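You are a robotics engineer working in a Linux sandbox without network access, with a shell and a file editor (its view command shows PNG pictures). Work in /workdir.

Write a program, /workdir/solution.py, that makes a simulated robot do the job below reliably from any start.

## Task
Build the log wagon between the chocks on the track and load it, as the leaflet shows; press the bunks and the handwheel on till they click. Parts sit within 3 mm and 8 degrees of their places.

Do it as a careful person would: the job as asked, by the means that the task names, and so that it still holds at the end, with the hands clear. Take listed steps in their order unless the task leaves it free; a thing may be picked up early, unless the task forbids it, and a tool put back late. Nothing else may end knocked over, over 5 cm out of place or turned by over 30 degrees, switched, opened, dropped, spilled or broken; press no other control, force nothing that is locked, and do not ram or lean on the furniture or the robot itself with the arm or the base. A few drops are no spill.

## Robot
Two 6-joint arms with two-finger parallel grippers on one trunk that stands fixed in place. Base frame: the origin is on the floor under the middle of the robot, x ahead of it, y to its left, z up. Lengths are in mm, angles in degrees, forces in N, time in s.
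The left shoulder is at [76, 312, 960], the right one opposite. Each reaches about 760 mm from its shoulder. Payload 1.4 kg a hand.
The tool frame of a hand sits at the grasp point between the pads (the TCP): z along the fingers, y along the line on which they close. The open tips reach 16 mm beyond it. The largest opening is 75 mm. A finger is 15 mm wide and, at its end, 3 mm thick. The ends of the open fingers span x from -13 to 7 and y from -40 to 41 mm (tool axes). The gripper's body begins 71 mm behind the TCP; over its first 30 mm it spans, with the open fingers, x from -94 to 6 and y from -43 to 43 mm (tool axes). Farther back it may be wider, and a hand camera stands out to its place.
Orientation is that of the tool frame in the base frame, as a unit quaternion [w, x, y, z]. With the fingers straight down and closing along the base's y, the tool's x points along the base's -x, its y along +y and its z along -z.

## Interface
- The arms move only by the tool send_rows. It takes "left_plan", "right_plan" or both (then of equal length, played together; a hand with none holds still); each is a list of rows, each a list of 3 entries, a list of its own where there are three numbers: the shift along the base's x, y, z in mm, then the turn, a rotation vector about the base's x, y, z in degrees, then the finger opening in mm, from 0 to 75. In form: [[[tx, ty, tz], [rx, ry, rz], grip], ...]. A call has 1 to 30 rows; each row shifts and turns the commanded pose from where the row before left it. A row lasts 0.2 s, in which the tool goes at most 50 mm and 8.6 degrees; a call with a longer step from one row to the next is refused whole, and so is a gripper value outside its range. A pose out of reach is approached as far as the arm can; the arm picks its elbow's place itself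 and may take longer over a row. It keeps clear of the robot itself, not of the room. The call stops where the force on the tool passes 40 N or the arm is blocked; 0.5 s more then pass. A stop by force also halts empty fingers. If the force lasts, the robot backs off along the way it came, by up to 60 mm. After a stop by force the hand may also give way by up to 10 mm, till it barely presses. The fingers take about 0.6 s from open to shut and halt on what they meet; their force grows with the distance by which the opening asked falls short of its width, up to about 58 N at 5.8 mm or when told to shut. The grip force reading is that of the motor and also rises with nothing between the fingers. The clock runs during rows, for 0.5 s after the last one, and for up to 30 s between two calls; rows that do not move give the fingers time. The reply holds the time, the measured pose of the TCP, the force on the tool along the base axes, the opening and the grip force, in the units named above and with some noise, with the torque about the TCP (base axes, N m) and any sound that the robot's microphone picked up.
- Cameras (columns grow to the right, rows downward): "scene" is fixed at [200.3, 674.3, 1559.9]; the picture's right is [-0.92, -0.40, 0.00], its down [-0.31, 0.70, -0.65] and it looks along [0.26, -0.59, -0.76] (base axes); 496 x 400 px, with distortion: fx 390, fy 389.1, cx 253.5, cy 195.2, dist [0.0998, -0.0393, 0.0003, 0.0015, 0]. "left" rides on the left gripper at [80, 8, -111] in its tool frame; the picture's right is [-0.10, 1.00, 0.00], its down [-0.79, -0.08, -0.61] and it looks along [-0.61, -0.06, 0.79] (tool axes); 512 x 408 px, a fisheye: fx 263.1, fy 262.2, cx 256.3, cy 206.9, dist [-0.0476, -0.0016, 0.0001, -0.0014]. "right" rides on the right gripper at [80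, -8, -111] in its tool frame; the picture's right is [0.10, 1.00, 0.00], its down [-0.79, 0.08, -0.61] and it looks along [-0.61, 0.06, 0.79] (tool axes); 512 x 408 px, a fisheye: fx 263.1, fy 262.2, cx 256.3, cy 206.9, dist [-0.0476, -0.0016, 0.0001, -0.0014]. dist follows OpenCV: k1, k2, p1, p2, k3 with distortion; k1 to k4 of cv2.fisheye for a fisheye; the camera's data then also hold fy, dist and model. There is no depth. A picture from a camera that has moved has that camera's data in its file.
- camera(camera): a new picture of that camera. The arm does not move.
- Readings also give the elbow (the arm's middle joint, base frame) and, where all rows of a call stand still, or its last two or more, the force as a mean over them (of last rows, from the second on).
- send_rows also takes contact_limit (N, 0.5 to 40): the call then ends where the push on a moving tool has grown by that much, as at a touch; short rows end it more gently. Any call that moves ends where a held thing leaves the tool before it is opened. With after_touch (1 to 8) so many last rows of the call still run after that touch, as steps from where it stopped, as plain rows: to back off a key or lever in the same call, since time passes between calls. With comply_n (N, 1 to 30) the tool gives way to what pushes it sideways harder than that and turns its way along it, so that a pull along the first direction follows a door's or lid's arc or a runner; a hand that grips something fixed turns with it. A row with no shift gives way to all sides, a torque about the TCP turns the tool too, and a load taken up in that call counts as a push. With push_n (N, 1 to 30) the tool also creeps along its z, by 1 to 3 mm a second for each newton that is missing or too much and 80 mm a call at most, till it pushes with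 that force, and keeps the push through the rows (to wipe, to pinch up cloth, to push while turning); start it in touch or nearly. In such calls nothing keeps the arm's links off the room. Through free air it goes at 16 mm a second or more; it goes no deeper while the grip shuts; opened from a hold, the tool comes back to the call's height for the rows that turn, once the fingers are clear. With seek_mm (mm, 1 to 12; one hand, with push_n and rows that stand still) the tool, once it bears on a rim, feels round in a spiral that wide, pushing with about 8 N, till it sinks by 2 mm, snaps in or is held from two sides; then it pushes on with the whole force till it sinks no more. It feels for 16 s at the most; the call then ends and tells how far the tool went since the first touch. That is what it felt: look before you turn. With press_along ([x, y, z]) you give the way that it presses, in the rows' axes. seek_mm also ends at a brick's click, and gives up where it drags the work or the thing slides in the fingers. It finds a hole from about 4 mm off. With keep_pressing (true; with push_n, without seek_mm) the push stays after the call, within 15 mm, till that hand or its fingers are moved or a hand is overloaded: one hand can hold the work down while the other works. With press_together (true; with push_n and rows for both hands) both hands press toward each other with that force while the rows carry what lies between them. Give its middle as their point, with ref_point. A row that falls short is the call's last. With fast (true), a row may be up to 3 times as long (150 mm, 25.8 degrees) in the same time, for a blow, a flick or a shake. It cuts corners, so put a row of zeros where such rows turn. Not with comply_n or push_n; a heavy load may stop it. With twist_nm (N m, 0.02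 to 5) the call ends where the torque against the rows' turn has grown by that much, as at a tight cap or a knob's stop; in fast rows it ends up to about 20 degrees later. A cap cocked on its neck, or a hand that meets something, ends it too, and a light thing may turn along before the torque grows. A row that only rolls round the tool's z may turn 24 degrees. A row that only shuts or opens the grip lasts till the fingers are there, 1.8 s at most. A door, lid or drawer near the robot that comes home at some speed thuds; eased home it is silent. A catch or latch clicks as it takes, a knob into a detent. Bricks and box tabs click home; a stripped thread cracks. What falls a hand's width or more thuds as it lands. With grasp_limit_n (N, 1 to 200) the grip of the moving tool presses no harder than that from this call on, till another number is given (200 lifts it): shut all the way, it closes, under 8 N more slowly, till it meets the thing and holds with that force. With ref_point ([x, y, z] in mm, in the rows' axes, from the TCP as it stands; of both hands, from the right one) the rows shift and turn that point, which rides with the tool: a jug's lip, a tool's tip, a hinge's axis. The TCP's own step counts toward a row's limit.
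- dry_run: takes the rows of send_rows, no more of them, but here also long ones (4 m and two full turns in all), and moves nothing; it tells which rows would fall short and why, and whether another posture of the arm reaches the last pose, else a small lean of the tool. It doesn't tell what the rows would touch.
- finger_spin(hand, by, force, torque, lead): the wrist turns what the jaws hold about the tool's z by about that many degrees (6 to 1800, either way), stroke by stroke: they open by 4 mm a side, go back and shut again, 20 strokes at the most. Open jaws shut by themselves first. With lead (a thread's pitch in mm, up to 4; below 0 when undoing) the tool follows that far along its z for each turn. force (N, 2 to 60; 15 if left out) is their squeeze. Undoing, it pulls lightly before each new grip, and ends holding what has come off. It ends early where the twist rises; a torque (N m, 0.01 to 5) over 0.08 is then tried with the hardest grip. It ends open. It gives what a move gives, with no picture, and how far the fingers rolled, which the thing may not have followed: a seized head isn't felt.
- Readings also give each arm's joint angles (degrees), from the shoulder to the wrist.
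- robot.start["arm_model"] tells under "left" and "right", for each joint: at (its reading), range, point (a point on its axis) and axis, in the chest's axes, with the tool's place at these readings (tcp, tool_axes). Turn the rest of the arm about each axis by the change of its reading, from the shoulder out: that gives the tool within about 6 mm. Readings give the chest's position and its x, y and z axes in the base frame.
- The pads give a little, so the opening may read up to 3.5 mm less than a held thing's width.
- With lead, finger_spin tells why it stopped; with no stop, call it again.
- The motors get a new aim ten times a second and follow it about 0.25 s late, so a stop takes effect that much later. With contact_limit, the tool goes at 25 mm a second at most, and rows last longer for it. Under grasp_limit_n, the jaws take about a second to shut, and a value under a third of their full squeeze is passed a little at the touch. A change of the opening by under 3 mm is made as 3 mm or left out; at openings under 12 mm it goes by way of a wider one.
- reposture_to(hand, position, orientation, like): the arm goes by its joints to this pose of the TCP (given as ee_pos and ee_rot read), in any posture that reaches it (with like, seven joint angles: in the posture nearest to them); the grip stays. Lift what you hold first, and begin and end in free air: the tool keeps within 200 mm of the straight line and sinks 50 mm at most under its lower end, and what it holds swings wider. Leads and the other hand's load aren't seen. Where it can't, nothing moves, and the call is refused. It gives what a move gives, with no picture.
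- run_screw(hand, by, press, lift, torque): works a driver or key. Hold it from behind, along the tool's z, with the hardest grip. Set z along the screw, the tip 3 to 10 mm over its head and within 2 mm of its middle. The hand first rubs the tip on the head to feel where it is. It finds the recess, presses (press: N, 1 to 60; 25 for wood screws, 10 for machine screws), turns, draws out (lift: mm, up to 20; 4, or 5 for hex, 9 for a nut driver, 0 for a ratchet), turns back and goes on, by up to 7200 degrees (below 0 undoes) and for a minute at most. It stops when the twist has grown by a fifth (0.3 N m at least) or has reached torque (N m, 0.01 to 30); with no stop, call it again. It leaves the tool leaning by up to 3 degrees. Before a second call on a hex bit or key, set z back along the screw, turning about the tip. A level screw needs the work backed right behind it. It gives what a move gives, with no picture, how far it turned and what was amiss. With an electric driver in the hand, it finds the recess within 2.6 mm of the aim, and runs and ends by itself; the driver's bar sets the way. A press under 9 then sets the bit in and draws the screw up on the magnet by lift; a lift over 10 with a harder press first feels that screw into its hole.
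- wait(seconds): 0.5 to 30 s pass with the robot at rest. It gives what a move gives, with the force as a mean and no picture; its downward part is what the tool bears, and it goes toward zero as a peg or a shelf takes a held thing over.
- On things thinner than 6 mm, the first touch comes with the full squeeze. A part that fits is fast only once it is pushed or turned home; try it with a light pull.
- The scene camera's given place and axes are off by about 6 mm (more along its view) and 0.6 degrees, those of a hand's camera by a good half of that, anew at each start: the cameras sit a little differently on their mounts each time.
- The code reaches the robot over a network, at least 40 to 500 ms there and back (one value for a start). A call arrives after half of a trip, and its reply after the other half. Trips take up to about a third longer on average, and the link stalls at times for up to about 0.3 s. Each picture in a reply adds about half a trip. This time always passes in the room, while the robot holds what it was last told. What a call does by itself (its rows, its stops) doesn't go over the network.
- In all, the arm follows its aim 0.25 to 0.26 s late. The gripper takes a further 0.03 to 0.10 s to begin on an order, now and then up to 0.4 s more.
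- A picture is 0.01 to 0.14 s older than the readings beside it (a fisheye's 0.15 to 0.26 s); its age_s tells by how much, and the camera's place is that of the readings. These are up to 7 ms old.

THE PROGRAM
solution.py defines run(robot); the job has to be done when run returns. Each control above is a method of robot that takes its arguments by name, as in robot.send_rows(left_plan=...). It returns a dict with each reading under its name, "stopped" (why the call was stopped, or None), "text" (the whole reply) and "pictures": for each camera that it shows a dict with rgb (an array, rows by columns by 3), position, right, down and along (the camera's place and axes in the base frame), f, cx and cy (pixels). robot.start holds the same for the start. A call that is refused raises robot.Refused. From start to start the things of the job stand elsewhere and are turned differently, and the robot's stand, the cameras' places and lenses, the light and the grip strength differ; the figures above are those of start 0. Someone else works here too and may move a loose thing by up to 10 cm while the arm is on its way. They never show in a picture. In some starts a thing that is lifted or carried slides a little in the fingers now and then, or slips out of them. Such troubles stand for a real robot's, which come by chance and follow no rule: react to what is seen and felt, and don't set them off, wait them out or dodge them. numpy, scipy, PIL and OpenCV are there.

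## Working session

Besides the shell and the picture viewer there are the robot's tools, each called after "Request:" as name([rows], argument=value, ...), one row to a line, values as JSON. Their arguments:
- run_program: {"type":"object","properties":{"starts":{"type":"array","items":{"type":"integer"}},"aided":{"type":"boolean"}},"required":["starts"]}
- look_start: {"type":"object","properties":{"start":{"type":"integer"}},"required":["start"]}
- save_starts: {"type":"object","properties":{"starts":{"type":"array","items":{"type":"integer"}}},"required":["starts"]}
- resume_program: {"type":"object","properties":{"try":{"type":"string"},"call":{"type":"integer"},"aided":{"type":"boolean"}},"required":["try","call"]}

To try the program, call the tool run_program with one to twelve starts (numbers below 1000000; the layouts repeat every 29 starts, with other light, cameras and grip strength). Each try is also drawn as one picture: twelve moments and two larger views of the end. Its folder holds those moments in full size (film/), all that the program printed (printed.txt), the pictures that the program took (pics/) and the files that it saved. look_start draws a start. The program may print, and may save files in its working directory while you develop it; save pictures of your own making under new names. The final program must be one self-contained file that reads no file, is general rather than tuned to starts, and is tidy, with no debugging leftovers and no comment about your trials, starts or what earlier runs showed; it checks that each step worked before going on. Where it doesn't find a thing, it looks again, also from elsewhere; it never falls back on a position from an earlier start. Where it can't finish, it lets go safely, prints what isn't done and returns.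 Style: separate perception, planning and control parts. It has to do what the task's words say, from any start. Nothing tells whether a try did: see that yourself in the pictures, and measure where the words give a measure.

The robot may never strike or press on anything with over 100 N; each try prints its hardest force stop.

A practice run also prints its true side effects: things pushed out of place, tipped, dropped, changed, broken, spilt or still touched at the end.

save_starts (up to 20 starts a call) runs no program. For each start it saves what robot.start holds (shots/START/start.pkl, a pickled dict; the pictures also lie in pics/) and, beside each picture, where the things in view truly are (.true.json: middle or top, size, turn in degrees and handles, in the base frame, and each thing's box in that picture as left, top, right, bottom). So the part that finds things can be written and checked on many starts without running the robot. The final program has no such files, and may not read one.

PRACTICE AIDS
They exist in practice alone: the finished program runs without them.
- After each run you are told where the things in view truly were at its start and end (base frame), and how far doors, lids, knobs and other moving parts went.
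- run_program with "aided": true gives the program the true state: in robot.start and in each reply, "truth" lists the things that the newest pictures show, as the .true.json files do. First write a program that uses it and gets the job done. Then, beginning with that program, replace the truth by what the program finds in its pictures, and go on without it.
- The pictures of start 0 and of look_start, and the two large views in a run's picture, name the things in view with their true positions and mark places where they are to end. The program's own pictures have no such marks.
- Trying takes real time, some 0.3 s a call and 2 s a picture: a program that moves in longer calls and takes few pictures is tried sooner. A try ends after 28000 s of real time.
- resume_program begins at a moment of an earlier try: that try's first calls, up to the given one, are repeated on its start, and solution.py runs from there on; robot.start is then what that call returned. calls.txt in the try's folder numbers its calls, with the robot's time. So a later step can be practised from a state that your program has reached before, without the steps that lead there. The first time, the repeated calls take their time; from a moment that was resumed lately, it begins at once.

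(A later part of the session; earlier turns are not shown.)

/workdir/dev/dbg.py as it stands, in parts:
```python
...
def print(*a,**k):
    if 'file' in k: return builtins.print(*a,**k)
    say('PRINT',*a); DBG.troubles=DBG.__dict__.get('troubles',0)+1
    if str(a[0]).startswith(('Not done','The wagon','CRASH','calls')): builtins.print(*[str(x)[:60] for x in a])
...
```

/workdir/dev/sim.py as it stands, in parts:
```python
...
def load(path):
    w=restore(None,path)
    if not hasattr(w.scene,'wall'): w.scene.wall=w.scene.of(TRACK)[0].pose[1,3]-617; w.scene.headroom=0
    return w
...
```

```bash
cd /workdir; cat src/15_fit* src/22_find*
```

```text
# ======================================================================================================
# Perception: fitting shapes to the edges in pictures
# ======================================================================================================

def sample(image, pixels):
    """The image's values at an array of pixels that has two dimensions."""
    pixels = pixels.astype(np.float32)
    return cv2.remap(image, pixels[..., 0], pixels[..., 1], cv2.INTER_LINEAR, borderMode=cv2.BORDER_REPLICATE)


def in_picture(view, points, tangents):
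    """Pixels and unit normals of lines in the picture, and which of them the picture shows."""
    pixels = view.project(points)
    normals = unit(view.project(points + 0.5 * tangents) - pixels)[:, ::-1] * [-1, 1]
    return pixels, normals, view.shows(pixels)


def nearest_edges(view, pixels, normals, reach):
    """How far along each normal the likeliest edge lies (px), and how clear it is (0 to 1)."""
    offsets = np.arange(-reach - 1, reach + 1.01, 0.5)
    line = pixels[:, None] + offsets[:, None] * normals[:, None]
    side = normals[:, None, ::-1] * [-1, 1]
    profile = sum(sample(view.tone, line + k * side) for k in (-1, 0, 1)) / 3
    slope = np.linalg.norm(profile[:, 2:] - profile[:, :-2], axis=2)
    strength = slope / (0.03 * profile[:, 1:-1].mean(2) + view.noise)
    offsets, middle = offsets[2:-2], slope[:, 1:-1]
    peak = (middle >= slope[:, :-2]) & (middle > slope[:, 2:])
    merit = peak * np.sqrt(strength[:, 1:-1]) * np.exp(-(offsets / reach) ** 2)
    best, rows = merit.argmax(1), np.arange(len(pixels))
    a, b, c = slope[rows, best], slope[rows, best + 1], slope[rows, best + 2]
    fine = 0.25 * (a - c) / np.minimum(a - 2 * b + c, -1e-6)
    clear = np.clip((strength[rows, best + 1] - 0.7) / 1.8, 0, 1) * (merit[rows, best] > 0)
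    return offsets[best] + np.clip(fine, -0.3, 0.3), clear


def pixel_jacobian(view, points, pixels, normals, pivot):
    """How far lines move along their normals (px) when their points are nudged about the pivot."""
    moved = view.project(points[:, None] + 0.1 * np.eye(3)) - pixels[:, None]
    gradient = (moved * normals[:, None]).sum(2) / 0.1
    return np.c_[gradient, np.cross(points - pivot, gradient)]


def visible_lines(shape, t, view, screens=Solids()):
    """The lines of a shape at pose t that the view shows: points, pixels and normals."""
    eye = view.pose[:3, 3]
    points, tangents = shape.outline(apply(inverse(t), eye))
    points, tangents = apply(t, points), tangents @ t[:3, :3].T
    pixels, normals, shown = in_picture(view, points, tangents)
    if not isinstance(shape, Fingers):
        shown &= ~view.fingers_hide(points)
        shown[shown] = ~(view.screens + screens).hides(points[shown], eye, skin=-0.4)
    return points[shown], pixels[shown], normals[shown]


def spread_prior(spread, rot=np.eye(3)):
    """Information matrix from standard deviations (mm, degrees) along the axes of rot."""
    weights = 1 / (np.array(spread, float) * [1, 1, 1, *[np.pi / 180] * 3]) ** 2
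    both = np.kron(np.eye(2), rot)
    return both @ np.diag(weights) @ both.T


class Fit:
    """A fitted pose, with the share of the shape's lines that the pictures bear out."""

    def __init__(self, t, support=0.0, count=0, information=np.zeros((6, 6))):
        self.pose, self.support, self.count, self.information, self.merit = t, support, count, information, support


def edge_terms(shape, t, view, reach, screens):
    """For each visible line: how it moves with the shape, how far off its edge lies, and how clear that is."""
    points, pixels, normals = visible_lines(shape, t, view, screens)
    if not len(points):
        return np.zeros((0, 6)), np.zeros(0), np.zeros(0)
    jac = pixel_jacobian(view, points, pixels, normals, t[:3, 3])
    if not isinstance(shape, Fingers) and np.ptp(shape.hull, axis=0).max() < 100:  # the size of a small thing in a picture doesn't tell how far it is
        sight = unit(points.mean(0) - view.pose[:3, 3])
        jac -= np.outer(jac[:, :3] @ sight, np.r_[sight, np.cross(points.mean(0) - t[:3, 3], sight)])
    return jac, *nearest_edges(view, pixels, normals, reach)


def support(jac, offset, clear, step):
    return (clear * np.exp(-((offset - jac @ step) / 0.8) ** 2)).sum() / (len(offset) + 5)


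def robust_step(jac, offset, clear, reach, prior, pull):
    """The step that brings the lines onto their edges, the information gained, and the lines' support."""
    step = np.zeros(len(prior))
    for width in (reach, 0.5 * reach, 0.3 * reach):
        weight = clear / (1 + ((offset - jac @ step) / width) ** 2) ** 2
        information = jac.T @ (jac * weight[:, None])
        step = np.linalg.solve(information + prior, jac.T @ (weight * offset) + pull)
    return step, information, support(jac, offset, clear, step)


def fit_shape(shape, t, views, prior, reaches=(5, 4, 3, 2, 1.5, 1.5), screens=Solids(), anchor=None):
    """Moves the shape onto the edges of the views, held by the prior at the anchor (or where it began)."""
    anchor = t if anchor is None else anchor
    result = Fit(t)
    for reach in reaches:
        jac, offset, clear = map(np.concatenate, zip(*(edge_terms(shape, t, view, reach, screens) for view in views)))
        if len(offset) < 8:
            return Fit(t)
        step, information, share = robust_step(jac, offset, clear, reach, prior, prior @ difference(anchor, t))
        t = nudged(t, step)
        result = Fit(t, share, len(offset), information)
    return result


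def best_fit(shape, guesses, views, prior, screens, merit):
    """The fit of most merit that starts from one of the guesses."""
    fits = sorted((fit_shape(shape, guess, views[:3], prior, (5, 4, 3, 2), screens) for guess in guesses), key=merit)
    return max((fit_shape(shape, fit.pose, views, prior, (3, 2, 1.5), screens) for fit in fits[-3:]), key=merit)


def adjust(priors, views, screens, reaches=(5, 4, 3, 2, 1.5, 1.5)):
    """Moves things and cameras together until the things' lines lie on the pictures' edges.

    priors tells for each thing how firmly it is held to its place on its carrier, which may be a view or
    another of the things. Gives each thing's Fit; the views get their new poses and covariances."""
    nodes = [*views, *priors]
    part = {node: slice(6 * k, 6 * k + 6) for k, node in enumerate(nodes)}
    prior = linalg.block_diag(*(np.linalg.inv(view.covariance) for view in views), *priors.values())
    anchors = {view: view.pose for view in views} | {thing: thing.own for thing in priors}

    def motion(node, point):
        """How the unknowns move what rides with a node, as a nudge about a point."""
        matrix = np.zeros((6, len(prior)))
        while node is not None:
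            if node in part:
                matrix[:, part[node]] = np.eye(6)
                matrix[:3, part[node]][:, 3:] = np.cross(point - node.pose[:3, 3], np.eye(3))
            node = getattr(node, "carrier", None)
        return matrix

    for reach in reaches:
        terms = {}
        for thing, view in itertools.product(priors, views):
            t = thing.pose
            jac, offset, clear = edge_terms(thing.kind.shape, t, view, reach, screens[thing])
            terms[thing, view] = jac @ (motion(thing, t[:3, 3]) - motion(view, t[:3, 3])), offset, clear
        pull = np.concatenate([difference(node.pose @ inverse(getattr(node, "own", node.pose)) @ anchors[node], node.pose)
                               for node in nodes])
        step, information, _ = robust_step(*map(np.concatenate, zip(*terms.values())), reach, prior, prior @ pull)
        for node in nodes:
            node.pose = nudged(node.pose, step[part[node]])
    covariance = np.linalg.inv(information + prior)
    for view in views:
        own = np.linalg.inv(view.covariance)
        view.covariance = combined(own, np.linalg.inv(covariance[part[view], part[view]]) - own)
    fits = {}
    for thing in priors:
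        shown = [terms[thing, view] for view in views]
        fits[thing] = Fit(thing.pose, support(*map(np.concatenate, zip(*shown)), step), sum(len(term[1]) for term in shown))
        fits[thing].each = [(round(support(*term, step), 2), len(term[1])) for term in shown]
    return fits
# ======================================================================================================
# Perception: finding things
# ======================================================================================================

# Colours beside the mat's, as (log red/green, log blue/green, log green): in the light, in shade, and their spread.
PAINTS = {"mat": ((0.0, 0.0, 0.2), (0.04, -0.03, -0.8), 0.06), "board": ((0.5, -0.09, 0.5), (0.55, -0.2, -0.6), 0.028),
          "oak": ((0.6, -0.22, 0.25), (0.68, -0.45, -0.8), 0.028), "bark": ((0.57, -0.01, -0.3), (0.65, -0.25, -1.4), 0.028),
          "red": ((0.98, 0.05, -0.5), (1.22, -0.33, -1.8), 0.09), "black": ((0.46, 0.11, -0.6), (0.55, -0.2, -1.6), 0.035),
          "brass": ((0.42, -0.33, -0.3), (0.64, -1.0, -0.2), 0.06), "steel": ((0.39, 0.16, 0.7), (0.42, 0.08, -0.45), 0.035)}


def paint_shares(view):
    """For each paint a picture of how likely each pixel is to show it (0 to 255)."""
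    logs = np.log(view.tone + 3)
    logs -= np.median(logs[view.mat], 0) if view.mat.sum() > 500 else np.log([82, 116, 92], dtype=np.float32)
    colour = np.stack([logs[..., 0] - logs[..., 1], 0.6 * (logs[..., 2] - logs[..., 1]), 0.2 * logs[..., 1]])
    grain = (0.5 * view.noise / (view.tone[..., 1] + 3)) ** 2
    odds = {}
    for name, (lit, shaded, spread) in PAINTS.items():
        lit, shaded = np.float32([lit, shaded]) * np.float32([1, 0.6, 0.2])
        off, way = colour - lit[:, None, None], shaded - lit
        off -= np.clip(np.tensordot(way / (way @ way), off, 1), 0, 1) * way[:, None, None]
        odds[name] = (1 + (off ** 2).sum(0) / (spread ** 2 + grain) / 6) ** -5
    total = sum(odds.values()) + 0.03
    odds["dark"] = odds["bark"] + odds["black"]
    return {name: (255 * value / total).astype(np.uint8) for name, value in odds.items()}


def open_sight(view):
    """A picture that is 255 where the camera sees past its own hand."""
    rays = view.lens.pixel_rays[2::4, 2::4]
    points = apply(view.pose, 400 * rays.reshape(-1, 3))
    free = view.shows(view.project(points)) & ~view.fingers_hide(points)
    free = cv2.erode(255 * free.reshape(rays.shape[:2]).astype(np.uint8), np.ones((2, 2), np.uint8))
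    return cv2.resize(free, (view.lens.width, view.lens.height))


def evidence(views, points, paint):
    """How far the views agree that each point has the paint (0 to 1), and how many of them see it."""
    padded = np.resize(points, (len(points) // 500 + 1, 500, 3)).astype(np.float32)
    total, seen = np.zeros((2, *padded.shape[:2]), np.float32)
    for view in views:
        if view.paints is None:
            view.paints, view.sight = paint_shares(view), open_sight(view)
        local = (padded - view.pose[:3, 3].astype(np.float32)) @ view.pose[:3, :3].astype(np.float32)
        pixels = view.lens.project(local)
        weight = sample(view.sight, pixels) / (255 + (local ** 2).sum(2) ** 2 / 1e8)
        total, seen = total + weight * sample(view.paints[paint], pixels) / 255, seen + weight
    return (total / (seen + 0.3)).ravel()[:len(points)], seen.ravel()[:len(points)]


def scattered(body, grain, low, high, count):
    """Points, spread evenly, whose distance from the body lies between low and high."""
    hull = sharp_edges(body, 10.0)[:, 0]
    axes = [np.arange(a - high, b + high, grain * 0.7) for a, b in zip(hull.min(0), hull.max(0))]
    points = np.stack(np.meshgrid(*axes), -1).reshape(-1, 3)
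    distance = body.distance(points)
    return thinned(points[(distance > low) & (distance < high)], count)


def painted(body, paint, grain, count, halo=0.6):
    """Marks that tell a body of one paint: points within it that have the paint, and points round it that don't."""
    return [(scattered(body, grain, -99, -0.25 * grain, count), paint, 1.0),
            (scattered(body, grain, 1.5 * grain, 2.2 * grain, count), paint, -halo)]


def edging(half_x, half_y, z, count=40):
    """Marks that tell a slab on the mat by its rim."""
    def rim(grown, height):
        x, y = half_x + grown, half_y + grown
        corners = np.array([(x, y, height), (-x, y, height), (-x, -y, height), (x, -y, height)])
        return np.concatenate([np.linspace(corners[k - 1], corners[k], count // 4, endpoint=False) for k in range(4)])

    return [(rim(9, 0), "mat", 0.6), (rim(-6, z), "mat", -0.6)]


def stances(tilts, step, sweep=360):
    """Turns of a thing that stands at each (axis, angle) of tilt and faces each way."""
    return [about(EZ, yaw) @ about(axis, angle) for axis, angle in tilts for yaw in range(0, sweep, step)]


def rolled(kind, axis, angles):
    return [pose(kind.centre) @ spun(axis, angle) @ pose(-kind.centre) for angle in angles]


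Look = collections.namedtuple("Look", "grain marks stances likenesses play least paint")
LEVEL = [(EX, 0)]
RAILS = np.array([(x, 24 * side, 25) for x in np.linspace(-130, 130, 14) for side in SIDES])
RIM = circle(np.array([0, 0, 10.5]), 11.7, 6.0)[0]
LOOKS = {
    TRACK: Look(5, edging(140, 55, 10) + [(RAILS, "brass", 1.0)], stances(LEVEL, 3, 180), [np.eye(4)], 0.01, 0.35, 0.55),
    LEAFLET: Look(7, edging(97, 210, 1), [about(EZ, yaw) for yaw in range(-15, 16, 3)], [np.eye(4)], 0.5, 0.25, 0.0),
    LOG_BOARD: Look(6, edging(110, 145, 8) + [(edging(98, 133, 8)[1][0], "board", 0.5)], stances(LEVEL, 3, 180),
                    [np.eye(4)], 0.01, 0.4, 0.44),
    FRAME_BOARD: Look(6, edging(90, 145, 8) + [(edging(86, 141, 8)[1][0], "board", 0.5)], stances(LEVEL, 3, 180),
                      turnings(EZ, 180), 0.01, 0.4, 0.46),
    FRAME: Look(4, painted(union(box(both_ways(100), y, (31, 42)) for y in ((-38, -30), (-7, 7), (30, 38))), "red", 4, 45)
                + [(np.array([(98 * s, y, 38) for s in SIDES for y in (-20, 20)]), "red", 0.3)]
                + [(np.array([(s * STAFF[0], s * STAFF[1], z) for z in (56, 62, 68)]), "dark", 0.3 * s) for s in SIDES],
                stances(LEVEL, 4, 180), turnings(EZ, 180), 8, 0.5, 0.5),
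    LOG: Look(4, painted(LOG.shape.body, "dark", 4, 30), stances(LEVEL, 6, 180) + stances([(EY, 12)], 8), [np.eye(4)], 8, 0.4, 0.2),
    STAKE: Look(2.5, painted(cylinder((0, 0, 10), (0, 0, 60), 3.6), "black", 2.5, 16),
                [np.eye(3)] + stances([(EY, 12)], 60) + stances([(EY, a) for a in (65, 78, 90, 102)], 9),
                [np.eye(4), *rolled(STAKE, EX, [180])], 10, 0.5, 0.2),
    COUPLER: Look(2.5, painted(COUPLER.shape.body, "black", 2.5, 20), stances(LEVEL, 12, 180) + stances([(EY, 20)], 15),
                  [flip @ roll for flip in turnings(EZ, 180) for roll in rolled(COUPLER, EX, (0, 90, 180, 270))], 15, 0.5, 0.15),
    HANDWHEEL: Look(2.5, [(np.r_[RIM, [(0, 0, 11), (0, 0, 8)]], "brass", 1.0), (RIM * [1.7, 1.7, 1], "brass", -1.0)],
                    [np.eye(3)] + stances([(EY, 35)], 45), [np.eye(4), pose((0, 0, 20.5), about(EX, 180))], 15, 0.4, 0.2),
    BUNK: Look(3, painted(BUNK.shape.body, "oak", 3, 26) + [(np.array([(0, 35 * s, 14) for s in SIDES]), "dark", 0.2)],
               stances(LEVEL, 8, 180) + stances([(EX, 10), (EX, 22)], 8),
               rolled(BUNK, EY, (0, 25, -25, 65, -65, 90, -90, 180)), 12, 0.55, 0.3),
    WHEELSET: Look(2.5, [(np.array([(0, y, 1) for y in (-35, -31, -16, -8, 0, 8, 16, 31, 35)]), "steel", 0.8),
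                         (np.array([(x, 24.5 * s, 15 - abs(x) / 4) for s in SIDES for x in (-5, 0, 5)]), "steel", 0.4),
                         (np.array([(x, y, 1) for x in (-9, 9) for y in (-10, 0, 10)]), "steel", -0.8),
                         (np.array([(0, y, z) for y in (-44, 44) for z in (0, 9)] + [(0, 0, 12)]), "steel", -0.5)],
                   stances(LEVEL, 10, 180) + stances([(EX, a) for a in (12, 25)], 10)
                   + stances([(EX, a) for a in (45, 68, 85)], 18), [np.eye(4)], 12, 0.33, 0.38),
}


def sunk(kind, t, others, depth):
    """Whether a thing would reach into other solids even if it were so much higher. A stake may stand in a hole."""
    raised = apply(t, kind.shape.skin) + (depth + kind.depth * (kind is STAKE)) * EZ
    return kind not in LANDMARKS and (others.distance(raised) < -2.5).mean() > 0.02


def likely_poses(kind, views, low, high, taken, count):
    """Poses at which the paints tell of such a thing, the likeliest first.

    Its origin is sought between low and high in x and y, its lowest point between them in z."""
    look = LOOKS[kind]
    marks = np.concatenate([points for points, _, _ in look.marks])
    margin = np.linalg.norm(marks, axis=1).max() + look.grain
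    lifts = np.array([-(kind.shape.hull @ rot[2]).min() * (look.play >= 1) for rot in look.stances])
    heights = np.array([marks @ rot[2] + lift for rot, lift in zip(look.stances, lifts)])
    corner = np.r_[low[:2] - margin, low[2] + min(heights.min(), lifts.min()) - 2 * look.grain]
    top = np.r_[high[:2] + margin, high[2] + max(heights.max(), lifts.max()) + 2 * look.grain]
    x, y, z = (np.arange(a, b + look.grain, look.grain) for a, b in zip(corner, top))
    grid = np.stack(np.meshgrid(z, y, x, indexing="ij")[::-1], -1).reshape(-1, 3)
    volumes = {(paint, False): evidence(views, grid, paint)[0] for paint in {paint for _, paint, _ in look.marks}}
    for paint, _ in list(volumes):
        volume = volumes[paint, True] = volumes[paint, False].copy()
        lit = np.nonzero(volume > 0.15)[0]
        for part in np.array_split(lit, len(lit) // 2000 + 1) if len(lit) else ():
            volume[part[taken.distance(grid[part]) < 1.5]] = 0
    layer, strides = len(x) * len(y), np.array([1, len(x), len(x) * len(y)])
    best, which, level = np.full(layer, -9.0, np.float32), np.zeros(layer, int), np.zeros(layer, int)
    for k, (rot, lift) in enumerate(zip(look.stances, lifts)):
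        first, last = np.round((np.array([low[2], high[2]]) + lift - z[0]) / look.grain).astype(int)
        score = np.zeros((last + 1 - first) * layer, np.float32)
        for points, paint, weight in look.marks:
            starts = first * layer + np.round(points @ rot.T / look.grain).astype(int) @ strides
            total = np.zeros_like(score)
            for start in starts:
                total += volumes[paint, weight > 0][start:start + len(score)]
            score += np.float32(weight / len(points)) * total
        score = score.reshape(-1, layer) * (0.85 + 0.15 * abs(rot[2, 2]))
        better = score.max(0) > best
        best[better], which[better], level[better] = score.max(0)[better], k, first + score[:, better].argmax(0)
    best[~((grid[:layer, :2] >= low[:2]) & (grid[:layer, :2] <= high[:2])).all(1)] = -9
    found = []
    while len(found) < count and best.max() > max(0.06, 0.2 * found[0][0] if found else 0):
        cell = best.argmax()
        t, radius = pose(grid[cell + level[cell] * layer], look.stances[which[cell]]), 2 * look.grain
        if not sunk(kind, t, taken, 1.6 * look.grain):
            found.append((best[cell], t))
            radius = max(3 * look.grain, 0.3 * margin)
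        best[np.linalg.norm(grid[:layer, :2] - grid[cell, :2], axis=1) < radius] = -9
    return [t for _, t in found]


def paint_score(kind, t, views):
    return sum(weight * evidence(views, apply(t, points), paint)[0].mean() for points, paint, weight in LOOKS[kind].marks)


def best_views(views, point, count=5):
    """The nearest and surest views that show a point."""
    point = np.array([point])
    showing = [view for view in views if view.shows(view.project(point))[0] and not view.fingers_hide(point)[0]]
    return sorted(showing, key=lambda view: np.linalg.norm(view.pose[:3, 3] - point) + 250 * view.doubt(point[0]))[:count]


def slides(kind, t, shares):
    """The pose moved both ways along the thing's length, by these shares of it."""
    sizes = np.ptp(kind.shape.hull, axis=0)
    return [t @ pose(side * share * sizes * (sizes == sizes.max())) for share in shares for side in SIDES]


def refine(kind, t, views, others):
    """The best fit of the kind's shape near a likely pose, or near one that looks alike, resting on something."""
    look, others = LOOKS[kind], others.near(t[:3, 3], 220)
    spread = [2 * look.grain] * 2 + [min(look.play, 2 * look.grain), look.play, look.play, 12]
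    prior = spread_prior(spread)

    def merit(fit):
        skin = apply(fit.pose, kind.shape.skin)
        afloat = abs(min(others.distance(skin).min(), skin[:, 2].min() - MAT_Z))
        upright = fit.pose[2, 2] * (kind in (BUNK, COUPLER, HANDWHEEL))
        return fit.support + 0.3 * paint_score(kind, fit.pose, views) + 0.02 * upright - 0.015 * np.clip(afloat - 1.5, 0, 8)

    def alike(first):
        return [first @ other for other in look.likenesses if kind is not STAKE or (first @ other)[2, 2] > -0.5]

    fit = best_fit(kind.shape, alike(t if look.play >= 1 else pose((*t[:2, 3], MAT_Z), t[:3, :3])), views, prior, others, merit)
    for _ in range(3):
        if fit.support < look.least - 0.2 or paint_score(kind, fit.pose, views) < look.paint - 0.15:
            break
        middle = pose(apply(fit.pose, kind.centre))
        steps = [side * step for step in np.diag(spread) * [0.7, 0.7, 0.7, *[np.pi / 180] * 3] for side in SIDES
                 if np.abs(step).max() > 0.1 and look.play >= 1 or step[:2].any()]
        guesses = alike(fit.pose) + slides(kind, fit.pose, (0.05, 0.12) if look.play >= 1 else ())
        guesses += [nudged(middle, step) @ inverse(middle) @ fit.pose for step in steps]
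        fit, before = max(best_fit(kind.shape, guesses, views, prior, others, merit), fit, key=merit), fit
        if merit(fit) < merit(before) + 0.02:
            break
    fit.merit = merit(fit)
    return fit


def apart(kind, poses, others):
    """Those of the poses at which a thing would lie neither in other solids nor in one at an earlier pose."""
    kept = []
    for t in poses:
        if (others.distance(apply(t, LOOKS[kind].marks[0][0])) < 0).mean() < 0.2:
            kept.append(t)
            others = others + kind.shape.body.at(t)
    return kept


def find(kind, views, low, high, count, others, hints=()):
    """Up to so many things of a kind between two corners, apart from the other things' solids.

    Gives their poses, and the spots where there seemed to be one though no fit bore it out."""
    look, rated, doubtful = LOOKS[kind], [], []
    for t in [*hints] or likely_poses(kind, views, np.array(low, float), np.array(high, float), others, 2 * count + 7):
        sure = [other for merit, other in rated if merit > look.least + 0.3]
        if len(apart(kind, sure, others)) >= count and len(rated) + len(doubtful) > count:
            break
        if any(gap(kind.nearest(t, other), other)[0] < 0.6 * kind.radius
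               and (kind.shape.body.at(other).distance(apply(t, look.marks[0][0])) < 2).mean() > 0.3 for other in sure):
            continue
        near = best_views(views, apply(t, kind.centre))
        fit = refine(kind, t, near, others) if len(near) >= 2 else Fit(t)
        if sunk(kind, fit.pose, others, 2.0):
            continue
        if fit.support > look.least and paint_score(kind, fit.pose, near) > look.paint:
            rated.append((fit.merit, fit.pose))
        else:
            doubtful.append(apply(t, kind.centre))
    return apart(kind, [t for _, t in sorted(rated, key=lambda entry: -entry[0])], others)[:count], doubtful
```

```bash
cd /workdir; cat dev/dbg.py; cat dev/lg.sh; cat dev/simall.sh dev/simsum.sh; cat /tmp/cps.txt | head -40; df -h /workdir | tail -1
```

```text
# ---- development harness ----
import pickle, time, os, re, traceback
np.set_printoptions(precision=2, suppress=True, linewidth=200)
cv2.setNumThreads(1)
class DBG:
    n=0; f=None; truth={}; t0=time.process_time(); shot=0; robot=None
def say(*a):
    if DBG.f is None: DBG.f=open('log.txt','w')
    print('[%d %.0fs]'%(DBG.n,time.process_time()-DBG.t0),*a,file=DBG.f,flush=True)
_call=Link.call
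def call(self,name,**a):
    DBG.n+=1
    r=_call(self,name,**a)
    if r.get('truth'): DBG.last_truth=r['truth']
    for t in r.get('truth',[]): DBG.truth[(t['name'],tuple(t['centre']))]=t
    txt=r['text']; extra=[l for l in txt.split('\n') if not re.match(r'(time_s|left_|right_|chest|$)',l)]
    if name!='camera' and (r.get('stopped') or len(extra)>DBG.__dict__.get('quiet',1)): say('   >>',name,{k:v for k,v in a.items() if 'plan' not in k},r.get('stopped'),' / '.join(extra)[:400])
    return r
Link.call=call
def dd(a,b):
    d=difference(a,b); d[3:]=np.degrees(d[3:]); return d
def overlay(v,things,scene,centre,name,half=80,sc=3):
    u=np.round(v.project(centre)).astype(int); u=np.clip(u,half-20,[511-half+20,407-half+20])
    im=cv2.warpAffine(v.rgb[:,:,::-1],np.array([[-sc,0,sc*(u[0]+half)],[0,-sc,sc*(u[1]+half)]],float),(2*half*sc,2*half*sc),flags=cv2.INTER_CUBIC)
    im=(255*(im/255.)**0.7).astype(np.uint8)
    for t,col in zip(things,[(0,0,255),(255,255,0),(0,255,255),(255,0,255)]*3):
        for q in (u+half-visible_lines(t.kind.shape,t.pose,v,scene.screens(t))[1])*sc: cv2.circle(im,tuple(np.round(q*16).astype(int)),14,col,-1,cv2.LINE_AA,4)
    cv2.putText(im,name,(5,18),0,0.55,(0,255,255),2); os.makedirs('o',exist_ok=True); cv2.imwrite('o/'+name+'.jpg',im,[1,88])
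_look=Worker.look
def look(self,hands,spreads=None,expected=None):
    before={t:t.pose for t in spreads or {}}; own={t:t.own for t in before}; tools=[h.tool for h in hands]
    missing=_look(self,hands,spreads,expected); views=list(self.scene.views)[-len(hands):]
    for k,(h,v,t) in enumerate(zip(hands,views,tools)):
        name='%03d'%v.n
        say('  look',name,h.side,'share %.2f'%v.share,'innov',dd(h.tool,t),'doubt %.2f'%v.doubt(h.tool[:3,3]))
        if spreads: overlay(v,list(spreads),self.scene,list(spreads)[0].centre,name)
        if DBG.__dict__.get('keep',True):
            os.makedirs('w',exist_ok=True)
            pickle.dump(dict(rgb=v.rgb,side=h.side,pose=v.pose,cov=v.covariance,share=v.share,mount=v.mount,opening=v.fingers.opening,screens=(v.screens.poses,v.screens.halves,v.screens.round),things=[(t.kind.name,t.pose,t is h.held) for t in self.scene.things]),open('w/'+name+'.pkl','wb'))
    for t in before:
        f=self.fits.get(t)
        say('     ',t.kind.name,'MISSING' if t in missing else 'HIDDEN' if f is None else ' '.join('%.2f/%d'%e for e in f.each),'own moved',dd(t.own,own[t]),'at',t.pose[:3,3])
    return missing
Worker.look=look
class _P(pickle.Pickler):
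    def persistent_id(s,o):
        if isinstance(o,Kind): return ('kind',o.name)
        if isinstance(o,type) and globals().get(o.__name__) is o: return ('class',o.__name__)
        if o is DBG.robot: return ('robot','')
class _U(pickle.Unpickler):
    def persistent_load(s,p):
        if p[0]=='kind': return [k for k in globals().values() if isinstance(k,Kind) and k.name==p[1]][0]
        return globals()[p[1]] if p[0]=='class' else DBG.robot
def checkpoint(w,name):
    views=w.scene.views; w.scene.views=collections.deque(maxlen=views.maxlen); reading=w.link.reading; w.link.reading={k:v for k,v in reading.items() if k!='pictures'}
    with open('cp_%s.pkl'%name,'wb') as f: _P(f).dump((w,DBG.n,DBG.truth))
    w.scene.views=views; w.link.reading=reading; say('== checkpoint',name,'call',DBG.n)
def restore(robot,path):
    DBG.robot=robot; w,DBG.n,DBG.truth=_U(open(path,'rb')).load(); return w
def save_lens(robot):
    if 'left' in robot.start.get('pictures',{}): pickle.dump(robot.start['pictures'],open('lens.pkl','wb'))

_restore=restore
def restore(robot,path):
    w=_restore(robot,path)
    for h in w.hands:
        if not hasattr(h,'wander'): h.wander=np.zeros(6); h.last_joints=h.motors
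    return w
_plan=Job.plan
def plan(self,place):
    t0=time.process_time(); r=_plan(self,place)
    if r is None: say('PLAN',place.name,'NONE','%.1fs'%(time.process_time()-t0)); return r
    part,tr=r; say('PLAN',place.name,part.centre,tr.arm.side,'cost %.1f'%tr.cost,'take',tr.take.tool[:3,2],'%.0f'%tr.take.opening,'put',tr.put.tool[:3,2],'%.0f'%tr.put.opening,'stage',tr.stage and tr.stage.settled[:3,3],'%.1fs'%(time.process_time()-t0)); return r
Job.plan=plan
def traced(cls,name,show):
    f=getattr(cls,name)
    def g(self,*a,**k):
        r=f(self,*a,**k); say('  ',name,*show(self,r,*a)); return r
    setattr(cls,name,g)
def _miss(f): m=f.place.miss(f.part); return m[0],'%.1f'%m[1]
traced(Fitting,'align',lambda s,r,*a:_miss(s)); traced(Fitting,'lower',lambda s,r,*a:(a[0],*_miss(s),s.hand.force))
traced(Fitting,'run',lambda s,r,*a:('RESULT',s.place.name,*_miss(s)))
traced(Hand,'ease',lambda s,r,*a:(s.side,s.force,s.tool[:3,3])); traced(Worker,'drag',lambda s,r,*a:(a[2].shift,)); traced(Worker,'let_go',lambda s,r,*a:(a[0].force,))
traced(Hand,'press',lambda s,r,*a:(s.side,a,s.link.clicks,s.force)); traced(Worker,'take',lambda s,r,*a:('opening',a[0].opening))
Builder=Job
_refine=refine
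def refine(kind,t,views,others):
    t0=time.process_time(); f=_refine(kind,t,views,others)
    if f.support>LOOKS[kind].least-0.15: say('     refine',kind.name,apply(f.pose,kind.centre),'s%.2f p%.2f'%(f.support,paint_score(kind,f.pose,views)),'up %.2f'%f.pose[2,2],len(views),'%.1fs'%(time.process_time()-t0))
    return f
_find=find
def find(kind,views,low,high,count,others,hints=()):
    r=_find(kind,views,low,high,count,others,hints); say('FIND',kind.name,count,len(views),'views ->',[apply(t,kind.centre) for t in r[0]],len(r[1]))
    if getattr(DBG,'keepfind',True) and DBG.f is not None:
        os.makedirs('f',exist_ok=True); pickle.dump(dict(kind=kind.name,views=[getattr(v,'n',None) for v in views],low=low,high=high,count=count,others=(others.poses,others.halves,others.round),hints=hints,found=r[0]),open('f/%03d_%s.pkl'%(DBG.n,kind.name.replace(' ','')),'wb'))
    return r
_snap=Worker.snap
def snap(self,hand):
    v=_snap(self,hand); v.n=DBG.n; return v
Worker.snap=snap

import builtins
def print(*a,**k):
    if 'file' in k: return builtins.print(*a,**k)
    say('PRINT',*a); DBG.troubles=DBG.__dict__.get('troubles',0)+1
    if str(a[0]).startswith(('Not done','The wagon','CRASH','calls')): builtins.print(*[str(x)[:60] for x in a])
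_work_on=Job.work_on
def work_on(self,place):
    if DBG.n>2000 or DBG.__dict__.get('troubles',0)>11: raise RuntimeError('dev cap')
    checkpoint(self,'%04d'%DBG.n); return _work_on(self,place)
Job.work_on=work_on
_glide=Hand.glide
def glide(self,point,goal,*a):
    n=DBG.n; r=_glide(self,point,goal,*a); say('     glide',self.side,'left %.1f'%r,'off',(apply(self.tool,point)-goal)[:2],'F',self.force,DBG.n-n,'calls'); return r
Hand.glide=glide
for _n in ('search','put_away','withdraw','review','set_down'): traced(Job,_n,lambda s,r,*a:(r if not isinstance(r,np.ndarray) else r[:3,3],))
_run=run
def run(robot):
    DBG.robot=robot; save_lens(robot)
    try: _run(robot)
    except Exception: say(traceback.format_exc()); print('CRASH',traceback.format_exc()[-400:])
    print('calls',DBG.n,'cpu %.0f'%(time.process_time()-DBG.t0))
#!/bin/bash
# lg.sh RUN FROM TO [all]
if [ -z "$4" ]; then F='look \|own moved\|refine\|glide\|checkpoint\|withdraw'; else F='checkpoint\|withdraw'; fi
awk -F'[][ ]' -v a=$2 -v b=$3 '$2>=a && $2<=b' /workdir/runs/$1/log.txt | grep -v "$F" | sed -E 's/(left|right) joints allow a turn about the tool.s z of: \[[^]]*\]//; s/; the commanded pose is now the measured one//; s/ +/ /g; s/^\[([0-9]+) [0-9]+s\]/\1/' | cut -c1-${W:-170}
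#!/bin/bash
cd /workdir; export OMP_NUM_THREADS=1 OPENBLAS_NUM_THREADS=1
cat ${1:-/tmp/cps.txt} | xargs -P2 -I{} bash -c 'n=$(echo {} | sed -E "s/.*start([0-9]+).*/\1/"); timeout 400 python dev/sim.py {} > /tmp/sim/$n.txt 2>&1'
for f in $(ls /tmp/sim/*.txt | sort -V); do echo "== $(basename $f) $(tail -1 $f | cut -c1-80) stages $(grep -c 'stage \[' $f)"; grep -E "^(!!|PRINT|PLAN drag)" $f | uniq -c | cut -c1-110 | head -6; done
runs/034_start1//cp_0055.pkl
runs/034_start13//cp_0055.pkl
runs/034_start9//cp_0055.pkl
runs/035_start0/cp_survey.pkl
runs/035_start10/cp_survey.pkl
runs/035_start11/cp_survey.pkl
runs/035_start14/cp_survey.pkl
runs/035_start22/cp_survey.pkl
runs/035_start23/cp_survey.pkl
runs/035_start24/cp_survey.pkl
runs/035_start26/cp_survey.pkl
runs/035_start28/cp_survey.pkl
runs/035_start3/cp_survey.pkl
runs/035_start7/cp_survey.pkl
runs/035_start8/cp_survey.pkl
/dev/vda        252G   11G   71G  14% /
```

```bash
cd /workdir; cat dev/sim.py; cat dev/off.py | head -60
```

```text
# offline dry run of the job with perfect hands:  python dev/sim.py RUNDIR/cp.pkl [v]
exec(open('/workdir/dev/off.py').read())
VERB='v' in sys.argv[2:]
LINES=[]
def say(*a):
    s=' '.join(str(x) for x in a)
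    if VERB or s.startswith(('PLAN','PRINT','!!')): builtins.print(s[:190],flush=True)
def print(*a): say('PRINT',*a)
def put(hand,q):
    t=hand.kinematics.forward(q); r=hand.link.reading
    r[hand.side+'_ee_pos']=t[:3,3]; x,y,z,w_=Rotation.from_matrix(t[:3,:3]).as_quat(); r[hand.side+'_ee_rot']=[w_,x,y,z]
    hand.last_joints=np.array(q); hand.aim=np.array(q); DBG.n+=1
def follow(self,path,learn=True):
    sp=self.kinematics.spare(np.array(path)).min()
    if sp<-5: say('!! spare %.1f'%sp,self.side)
    put(self,path[-1])
Hand.follow=follow
def glide(self,point,goal,pace=1,push=4):
    self.line(shifted(self.tool,goal-apply(self.tool,point))); return 0.
Hand.glide=glide
def press(self,force,**o): self.link.clicks+= 'keep_pressing' not in o
Hand.press=press; Hand.ease=lambda s:None
def set_opening(self,opening,force=None):
    self.asked_opening=float(opening); self.link.reading[self.side+'_opening']=opening if opening else getattr(DBG,'width',0); DBG.width=0; return self.opening
Hand.set_opening=set_opening
_take=Worker.take
def take(self,hand,thing,hold,*a):
    hand.set_opening(hold.opening); so=hand.set_opening
    def s2(o,force=None):
        if o==0: DBG.width=hold.grip.width-1.5
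        return so(o,force)
    hand.set_opening=s2
    try: return _take(self,hand,thing,hold,*a)
    finally: del hand.set_opening
Worker.take=take
Worker.look=lambda s,*a,**k: []
_face=Worker.face
def face(self,hand,*a,**k):
    r=_face(self,hand,*a,**k)
    if not r: say('!! no view for',hand.side)
    return r
Worker.face=face
_plan_path=plan_path
def plan_path(*a,**k):
    t0=time.process_time(); r=_plan_path(*a,**k)
    if time.process_time()-t0>4: say('!! slow path %.0fs'%(time.process_time()-t0),r is not None)
    return r
Job.work_on=_work_on
RNG=np.random.default_rng(int(os.environ.get('SEED',0)))
Hand.wipe=lambda s,shift,f: s.line(shifted(s.tool,shift))
_drag=Worker.drag
def drag(self,hand,part,d):
    say('PLAN drag',part.kind.name,d.shift,'to r=%.0f'%np.linalg.norm((part.centre+d.shift-hand.arm.base)[:2])); _drag(self,hand,part,d)
    rot=about(EZ,RNG.uniform(0,360))@about(EX,53) if part.kind is HANDWHEEL else about(EZ,RNG.uniform(-20,20))@part.pose[:3,:3]
    part.pose=flat_pose(*part.centre[:2],MAT_Z)@part.kind.lying(rot)
Worker.drag=drag
def search(self,kind,lost=None):
    if lost is None: raise SystemExit('LACKS '+kind.name)
    return lost.pose
Job.search=search
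def load(path):
    w=restore(None,path)
    if not hasattr(w.scene,'wall'): w.scene.wall=w.scene.of(TRACK)[0].pose[1,3]-617; w.scene.headroom=0
    return w
if __name__=='__main__' and len(sys.argv)>1:
    w=load(sys.argv[1]); t0=time.process_time()
    if not w.places: w.places=wagon_places(w.scene.of(TRACK)[0])
    _t=Job.break_off; DBG.tr=0
    def bo(self):
        DBG.tr+=1
        if DBG.tr>3: raise SystemExit('GIVE UP')
        _t(self)
    Job.break_off=bo
    w.fill(); Job.break_off=_t; w.finish()
    builtins.print('DONE' if all(p.done for p in w.places) else 'NOT DONE','%.0fs'%(time.process_time()-t0))
exec(open('/workdir/dev/data.py').read())
exec(open('/workdir/dev/dbg.py').read())
sys.tracebacklimit=6
print=builtins.print
def say(*a): builtins.print(*a)
def checkpoint(w,name): pass
```

```bash
cd /workdir; for s in 1 13 6 4 5 2; do echo "== $s"; awk '/PLAN handwheel/{p=1} /RESULT handwheel|PLAN .*stake/{if(p){print; exit}} p' runs/040_start$s/log.txt | grep -E "lower|press|ease|RESULT|>>" | sed -E 's/ +/ /g' | cut -c1-200 | head -9; done
```

```text
== 1
[521 133s] lower 3 [ 0.34 -0.08 2.49] 0.3 [5.2 3.1 0.5]
[528 134s] press left (25,) 2 [-1.1 8.2 25.2]
[529 134s] >> send_rows {'push_n': 25, 'press_along': [0, 0, -1], 'seek_mm': 3} stopped in row 3 (right hand): it sank and bears again, or is held from two sides; the commanded pose is now the measure
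[529 134s] press right (25,) 3 [0.6 1.7 8.4]
[530 134s] ease right [2.5 3.1 6.4] [458.34 -48.06 857.13]
[531 134s] ease left [-3.2 1.6 3.3] [483.7 101.87 846.2 ]
[537 136s] run RESULT handwheel [-0.06 -0.38 0.42] 0.4
== 13
[561 147s] lower 3 [ 1.06 -1.15 6.39] 0.7 [-2.2 -1.7 5.7]
[568 148s] press left (25,) 2 [-1.4 0.3 24.3]
[569 148s] >> send_rows {'push_n': 25, 'press_along': [0, 0, -1], 'seek_mm': 3} stopped in row 3 (right hand): it sank and bears again, or is held from two sides; the commanded pose is now the measure
[569 148s] press right (25,) 3 [-6.1 -3. 3.3]
[570 148s] ease right [-6. -4.4 3.3] [507.01 -0.41 852.28]
[571 148s] ease left [-6.4 2.7 2. ] [539.88 121.74 832.84]
[577 150s] run RESULT handwheel [-0.11 -0.01 0.52] 7.8
== 6
[506 119s] >> send_rows {} None right joints allow a turn about the tool's z of: [120.0, -130.0] / stops so far: 4, the hardest at 40 N
[507 119s] >> send_rows {} None left joints allow a turn about the tool's z of: [140.0, -100.0] / stops so far: 4, the hardest at 40 N
[508 119s] >> send_rows {} None left joints allow a turn about the tool's z of: [110.0, -120.0] / stops so far: 4, the hardest at 40 N
[510 119s] >> send_rows {} None left joints allow a turn about the tool's z of: [120.0, -110.0] / stops so far: 4, the hardest at 40 N
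[511 119s] >> send_rows {} None left joints allow a turn about the tool's z of: [120.0, -110.0] / stops so far: 4, the hardest at 40 N
[513 120s] >> send_rows {} None left joints allow a turn about the tool's z of: [120.0, -120.0] / stops so far: 4, the hardest at 40 N
[514 120s] >> send_rows {} None left joints allow a turn about the tool's z of: [120.0, -120.0] / stops so far: 4, the hardest at 40 N
[515 120s] >> send_rows {'grasp_limit_n': 200} None left joints allow a turn about the tool's z of: [120.0, -120.0] / stops so far: 4, the hardest at 40 N
[516 120s] >> send_rows {} None left joints allow a turn about the tool's z of: [120.0, -120.0] / stops so far: 4, the hardest at 40 N
== 4
[542 112s] lower 3 [ 0.24 -0.17 3.67] 0.8 [0. 0.4 1. ]
[549 113s] press left (25,) 2 [ 2.8 5.8 25. ]
[550 113s] >> send_rows {'push_n': 25, 'press_along': [0, 0, -1], 'seek_mm': 3} stopped in row 3 (right hand): it sank and bears again, or is held from two sides; the commanded pose is now the measure
[550 113s] press right (25,) 3 [-3.9 -1.8 4.3]
[551 113s] ease right [-1.9 -1.4 1.1] [395.81 -2.24 855.81]
[552 113s] ease left [-2.7 0.4 3.8] [419.27 147.86 846.07]
[558 115s] run RESULT handwheel [ 0.66 -0.29 0.46] 0.7
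== 5
[561 144s] lower 3 [ 0.15 -0.22 2.05] 0.3 [ 7.8 3.4 -0.2]
[568 145s] press left (25,) 2 [ 0.1 3.8 25. ]
[569 145s] >> send_rows {'push_n': 25, 'press_along': [0, 0, -1], 'seek_mm': 3} None right joints allow a turn about the tool's z of: [170.0, -60.0] / the right tool went since the first touch: [0.1, 
[569 145s] press right (25,) 2 [ 3.7 0.6 10.8]
[570 145s] press right (30,) 2 [-5.4 -8.4 29.4]
[571 145s] press right (30,) 2 [-4. -7.1 28.8]
[572 145s] ease right [ 0.4 -0.5 4.2] [507.72 -1.95 832.49]
[573 145s] ease left [-5. 1.2 3.8] [537.97 151.31 845.03]
[615 152s] lower 3 [-0.68 0.75 3.6 ] 1.0 [1.4 0.4 1.4]
== 2
[563 127s] lower 3 [-0.16 -0.09 8.86] 5.4 [-4.7 -6.4 4. ]
[570 128s] press left (25,) 2 [ 1.5 4.7 25.8]
[571 128s] >> send_rows {'push_n': 25, 'press_along': [0, 0, -1], 'seek_mm': 3} None right joints allow a turn about the tool's z of: [120.0, -120.0] / the right tool went since the first touch: [0.1,
[571 128s] press right (25,) 2 [ 1.1 0.6 12.1]
[572 128s] press right (30,) 2 [-3.2 -3.2 27.4]
[573 128s] press right (30,) 2 [-5.6 -3.2 31.5]
[574 128s] ease right [0.9 1.5 4.4] [430.44 51.9 833.38]
[575 128s] ease left [-3.4 1.5 2.9] [449.44 193.68 846.51]
[600 137s] lower 3 [ 1.92 -0.47 1.03] 1.5 [-0.2 0. 1.4]
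```

```bash
cd /workdir; for s in 1 13 6 4 5; do echo "== $s"; awk '/PLAN .* log/{p=1} p' runs/040_start$s/log.txt | grep -E "align|lower|RESULT" | sed -E 's/ +/ /g; s/^\[[0-9]+ [0-9]+s\]//; s/\] ([0-9.]+) \[.*/] \1/' | tr '\n' ';' | sed 's/RESULT\([^;]*\);/RESULT\1\n/g' | cut -c1-260 | head -4; done; ls runs/040_start5 | grep -v cp_
```

```text
== 1
 align [-0.03 -1.05 11.5 ] 0.4; lower 6 [ 0.69 -0.71 3.12] 0.9; lower 0 [0.21 0.28 0.48] 0.6; run RESULT far log [0.87 0.77 0.2 ] 0.2
 align [-0.29 0.78 11.57] 0.7; lower 6 [ 1.28 -1.32 7.17] 0.5; lower 0 [ 0.9 -0.52 0.95] 0.9; run RESULT near log [1.02 0.11 0.12] 0.7
 align [-0.21 0.01 11.74] 0.5; lower 6 [ 0.04 -0.4 3.82] 0.9; lower 0 [-0.15 0.32 0.14] 1.2; run RESULT top log [-0.05 1.67 -1.71] 0.7
== 13
 align [ 0.06 -0.96 10.87] 0.5; lower 6 [ 0.44 -0.8 5.27] 0.9; lower 0 [ 1.15 -0.69 2.03] 1.1; run RESULT far log [ 0.48 0.8 -0.46] 0.7
 align [ 0.33 0.39 10.87] 0.7; lower 6 [0.06 0.75 3.67] 0.5; lower 0 [-0.59 0.55 -0.16] 0.4; run RESULT near log [-0.57 2.12 -0.38] 0.3
 align [ 0.35 0.01 11.58] 0.5; lower 6 [ 0.34 -0.01 6.67] 0.4; lower 0 [0.24 0.76 0.27] 0.4; run RESULT top log [-1. -0.41 -0.71] 0.5
== 6
 align [-0.24 -0.51 10.69] 0.2; lower 6 [-0.27 -0.11 7.19] 0.5; lower 0 [-0.07 -0.2 -0.03] 0.7; run RESULT far log [-0.07 -0.93 0.05] 0.6
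 align [0.34 0.39 9.6 ] 0.6; lower 6 [-0.51 -0.76 7.58] 0.5; lower 0 [ 0.38 -0.36 0.62] 1.1; run RESULT near log [ 0.4 -0.56 -0.29] 0.6
 align [ 0.07 0.35 11.57] 0.1; lower 6 [0.77 0.36 4.96] 0.5; lower 0 [ 0.23 0.17 -2.27] 2.1; run RESULT top log [-0.74 -0.55 -0.6 ] 0.9
== 4
 align [ 0.53 -0.81 11.7 ] 0.7; lower 6 [-0.08 -0.29 5.64] 0.9; lower 0 [-0.49 0.19 -0.15] 0.5; run RESULT far log [-0.26 0.79 0.11] 0.6
 align [ 0.75 0.72 11.4 ] 0.5; lower 6 [-0.18 0.11 5.1 ] 0.4; lower 0 [0.24 0.93 0.21] 0.2; run RESULT near log [-2.04 -0.25 0.22] 0.5
 align [-0.02 -0.58 10.43] 0.3; lower 6 [ 1.4 -0.8 5.26] 0.9; lower 0 [-0.22 0.71 -0.18] 0.6; run RESULT top log [-0.25 1.37 -1.22] 0.3
== 5
 align [ 0.37 -1.37 11.35] 0.1; lower 6 [-0.98 0.7 5.58] 1.6; lower 0 [-1.07 0.35 0.03] 1.5; run RESULT far log [ 0.71 -1.1 -0.22] 0.1
 align [ 0.03 0.19 10.5 ] 0.5; lower 6 [ 0.66 -0.26 5.79] 0.5; lower 0 [-0.84 0.36 0.27] 0.3; run RESULT near log [-0.82 -1.65 0.32] 0.4
 align [-0.16 0. 9.97] 0.7; lower 6 [-0.47 0.48 8.29] 2.4; align [-0.51 -0.54 10.87] 0.1; lower 6 [-1.73 -0.55 5.19] 1.8; lower 0 [1.99 1.61 0.3 ] 1.5; run RESULT top log [ 1.02 -0.47 -0.16] 0.8
calls.txt
f
film
film.png
lens.pkl
log.txt
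o
pics
printed.txt
solution.py
w
```

```bash
cd /workdir; python3 - <<'E' 2>&1 | tail -8
import json,glob,collections
c=collections.Counter()
for f in glob.glob('shots/*/pics/*scene*.true.json'):
    d=json.load(open(f)); d=d if isinstance(d,list) else d.get('things',d)
    for t in d:
        if 'log' in t['name'] and 'board' not in t['name']: c[(t['name'][:4],tuple(t.get('size',())))]+=1
print(c.most_common(12))
E
awk '/PLAN top log/{p=1} p' runs/040_start5/log.txt | grep -E "^\[[0-9]+ [0-9]+s\] +(log|look)|RESULT|align|lower" | sed -E 's/ +/ /g; s/ [0-9]+s\]/]/; s/innov.*//' | grep -v look | cut -c1-130 | head -24
```

```text
[(('log', (150.0, 30.0, 30.0)), 87), (('log ', (18.0, 88.0, 14.0)), 58)]
[1636] log 0.86/106 own moved [-1.03 -0.06 2.61 0.29 -0.02 -0.19] at [ 608.43 -190.81 767.59]
[1639] log 0.82/106 own moved [-0.12 -0.49 0.13 -0.39 0.02 0.05] at [ 608.31 -191.3 767.71]
[1645] log 0.73/100 own moved [ 0.7 -0.01 0.49 -0.01 -0.02 -0.03] at [ 607.01 -191.73 790.85]
[1648] log 0.65/97 own moved [-0.43 -0.02 -0.55 -0. -0.66 -0.01] at [396.87 68.62 780.32]
[1650] log 0.66/96 own moved [-0.22 -0.03 0.48 -0.01 1.06 -0.05] at [394.05 67.57 761.25]
[1660] log 0.70/106 own moved [ 0.6 6.54 0.91 -0.45 -0.79 0.12] at [394.15 75.3 757.54]
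[1664] log 0.78/108 own moved [ 3.51 -1.89 -0.47 0.92 1.61 0.14] at [397.65 73.41 757.07]
[1667] log 0.74/106 own moved [-0.07 -0.09 -0.34 -0.25 -0.44 -0.07] at [397.58 73.32 756.73]
[1674] log 0.67/94 own moved [ 0.59 0.01 0.56 -0. -0.55 -0.03] at [396.07 74.42 780.79]
[1678] log 0.61/100 0.53/76 own moved [-0.07 0.49 0.15 0.07 0.74 0.49] at [535.23 99.63 898.53]
[1681] log 0.60/96 0.42/79 own moved [-0.18 -0.3 1.34 -0.06 -0.92 -0.33] at [535.5 96.5 885.9]
[1688] align [-0.16 0. 9.97] 0.7
[1696] log 0.64/94 0.44/78 own moved [-0.14 -0.11 0.83 0.01 -0.34 0.04] at [536.38 96.72 875.99]
[1696] lower 6 [-0.47 0.48 8.29] 2.4 [ 3.2 -2.3 1. ]
[1700] log 0.57/98 0.41/82 own moved [ 0.14 0.16 -0.89 -0.02 0.26 -0.13] at [535.96 96.38 886.16]
[1711] log 0.56/98 0.34/78 own moved [-0.01 0.04 0.03 -0. -0.03 -0. ] at [535.08 96.97 887.04]
[1718] align [-0.51 -0.54 10.87] 0.1
[1728] log 0.58/94 0.45/77 own moved [-0.12 -0.08 0.61 0.02 -0.3 0.15] at [535.48 97.94 872.93]
[1728] lower 6 [-1.73 -0.55 5.19] 1.8 [ 6. -3.1 0.8]
[1740] log 0.53/90 0.55/76 own moved [-0.04 0.2 -0.12 -0.03 -0.24 -0.21] at [537.09 95.66 869.11]
[1740] lower 0 [1.99 1.61 0.3 ] 1.5 [ 3.7 -1.5 4.5]
[1744] log 0.46/101 0.53/109 own moved [-0.98 -2.09 -0.46 0.01 0.83 -0.34] at [535.32 96.5 869.09]
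[1744] run RESULT top log [ 1.02 -0.47 -0.16] 0.8
[1750] log 0.51/23 0.43/25 own moved [ 1.4 1.84 0.88 -0. -0.13 0.57] at [551.82 96.85 843.93]
```

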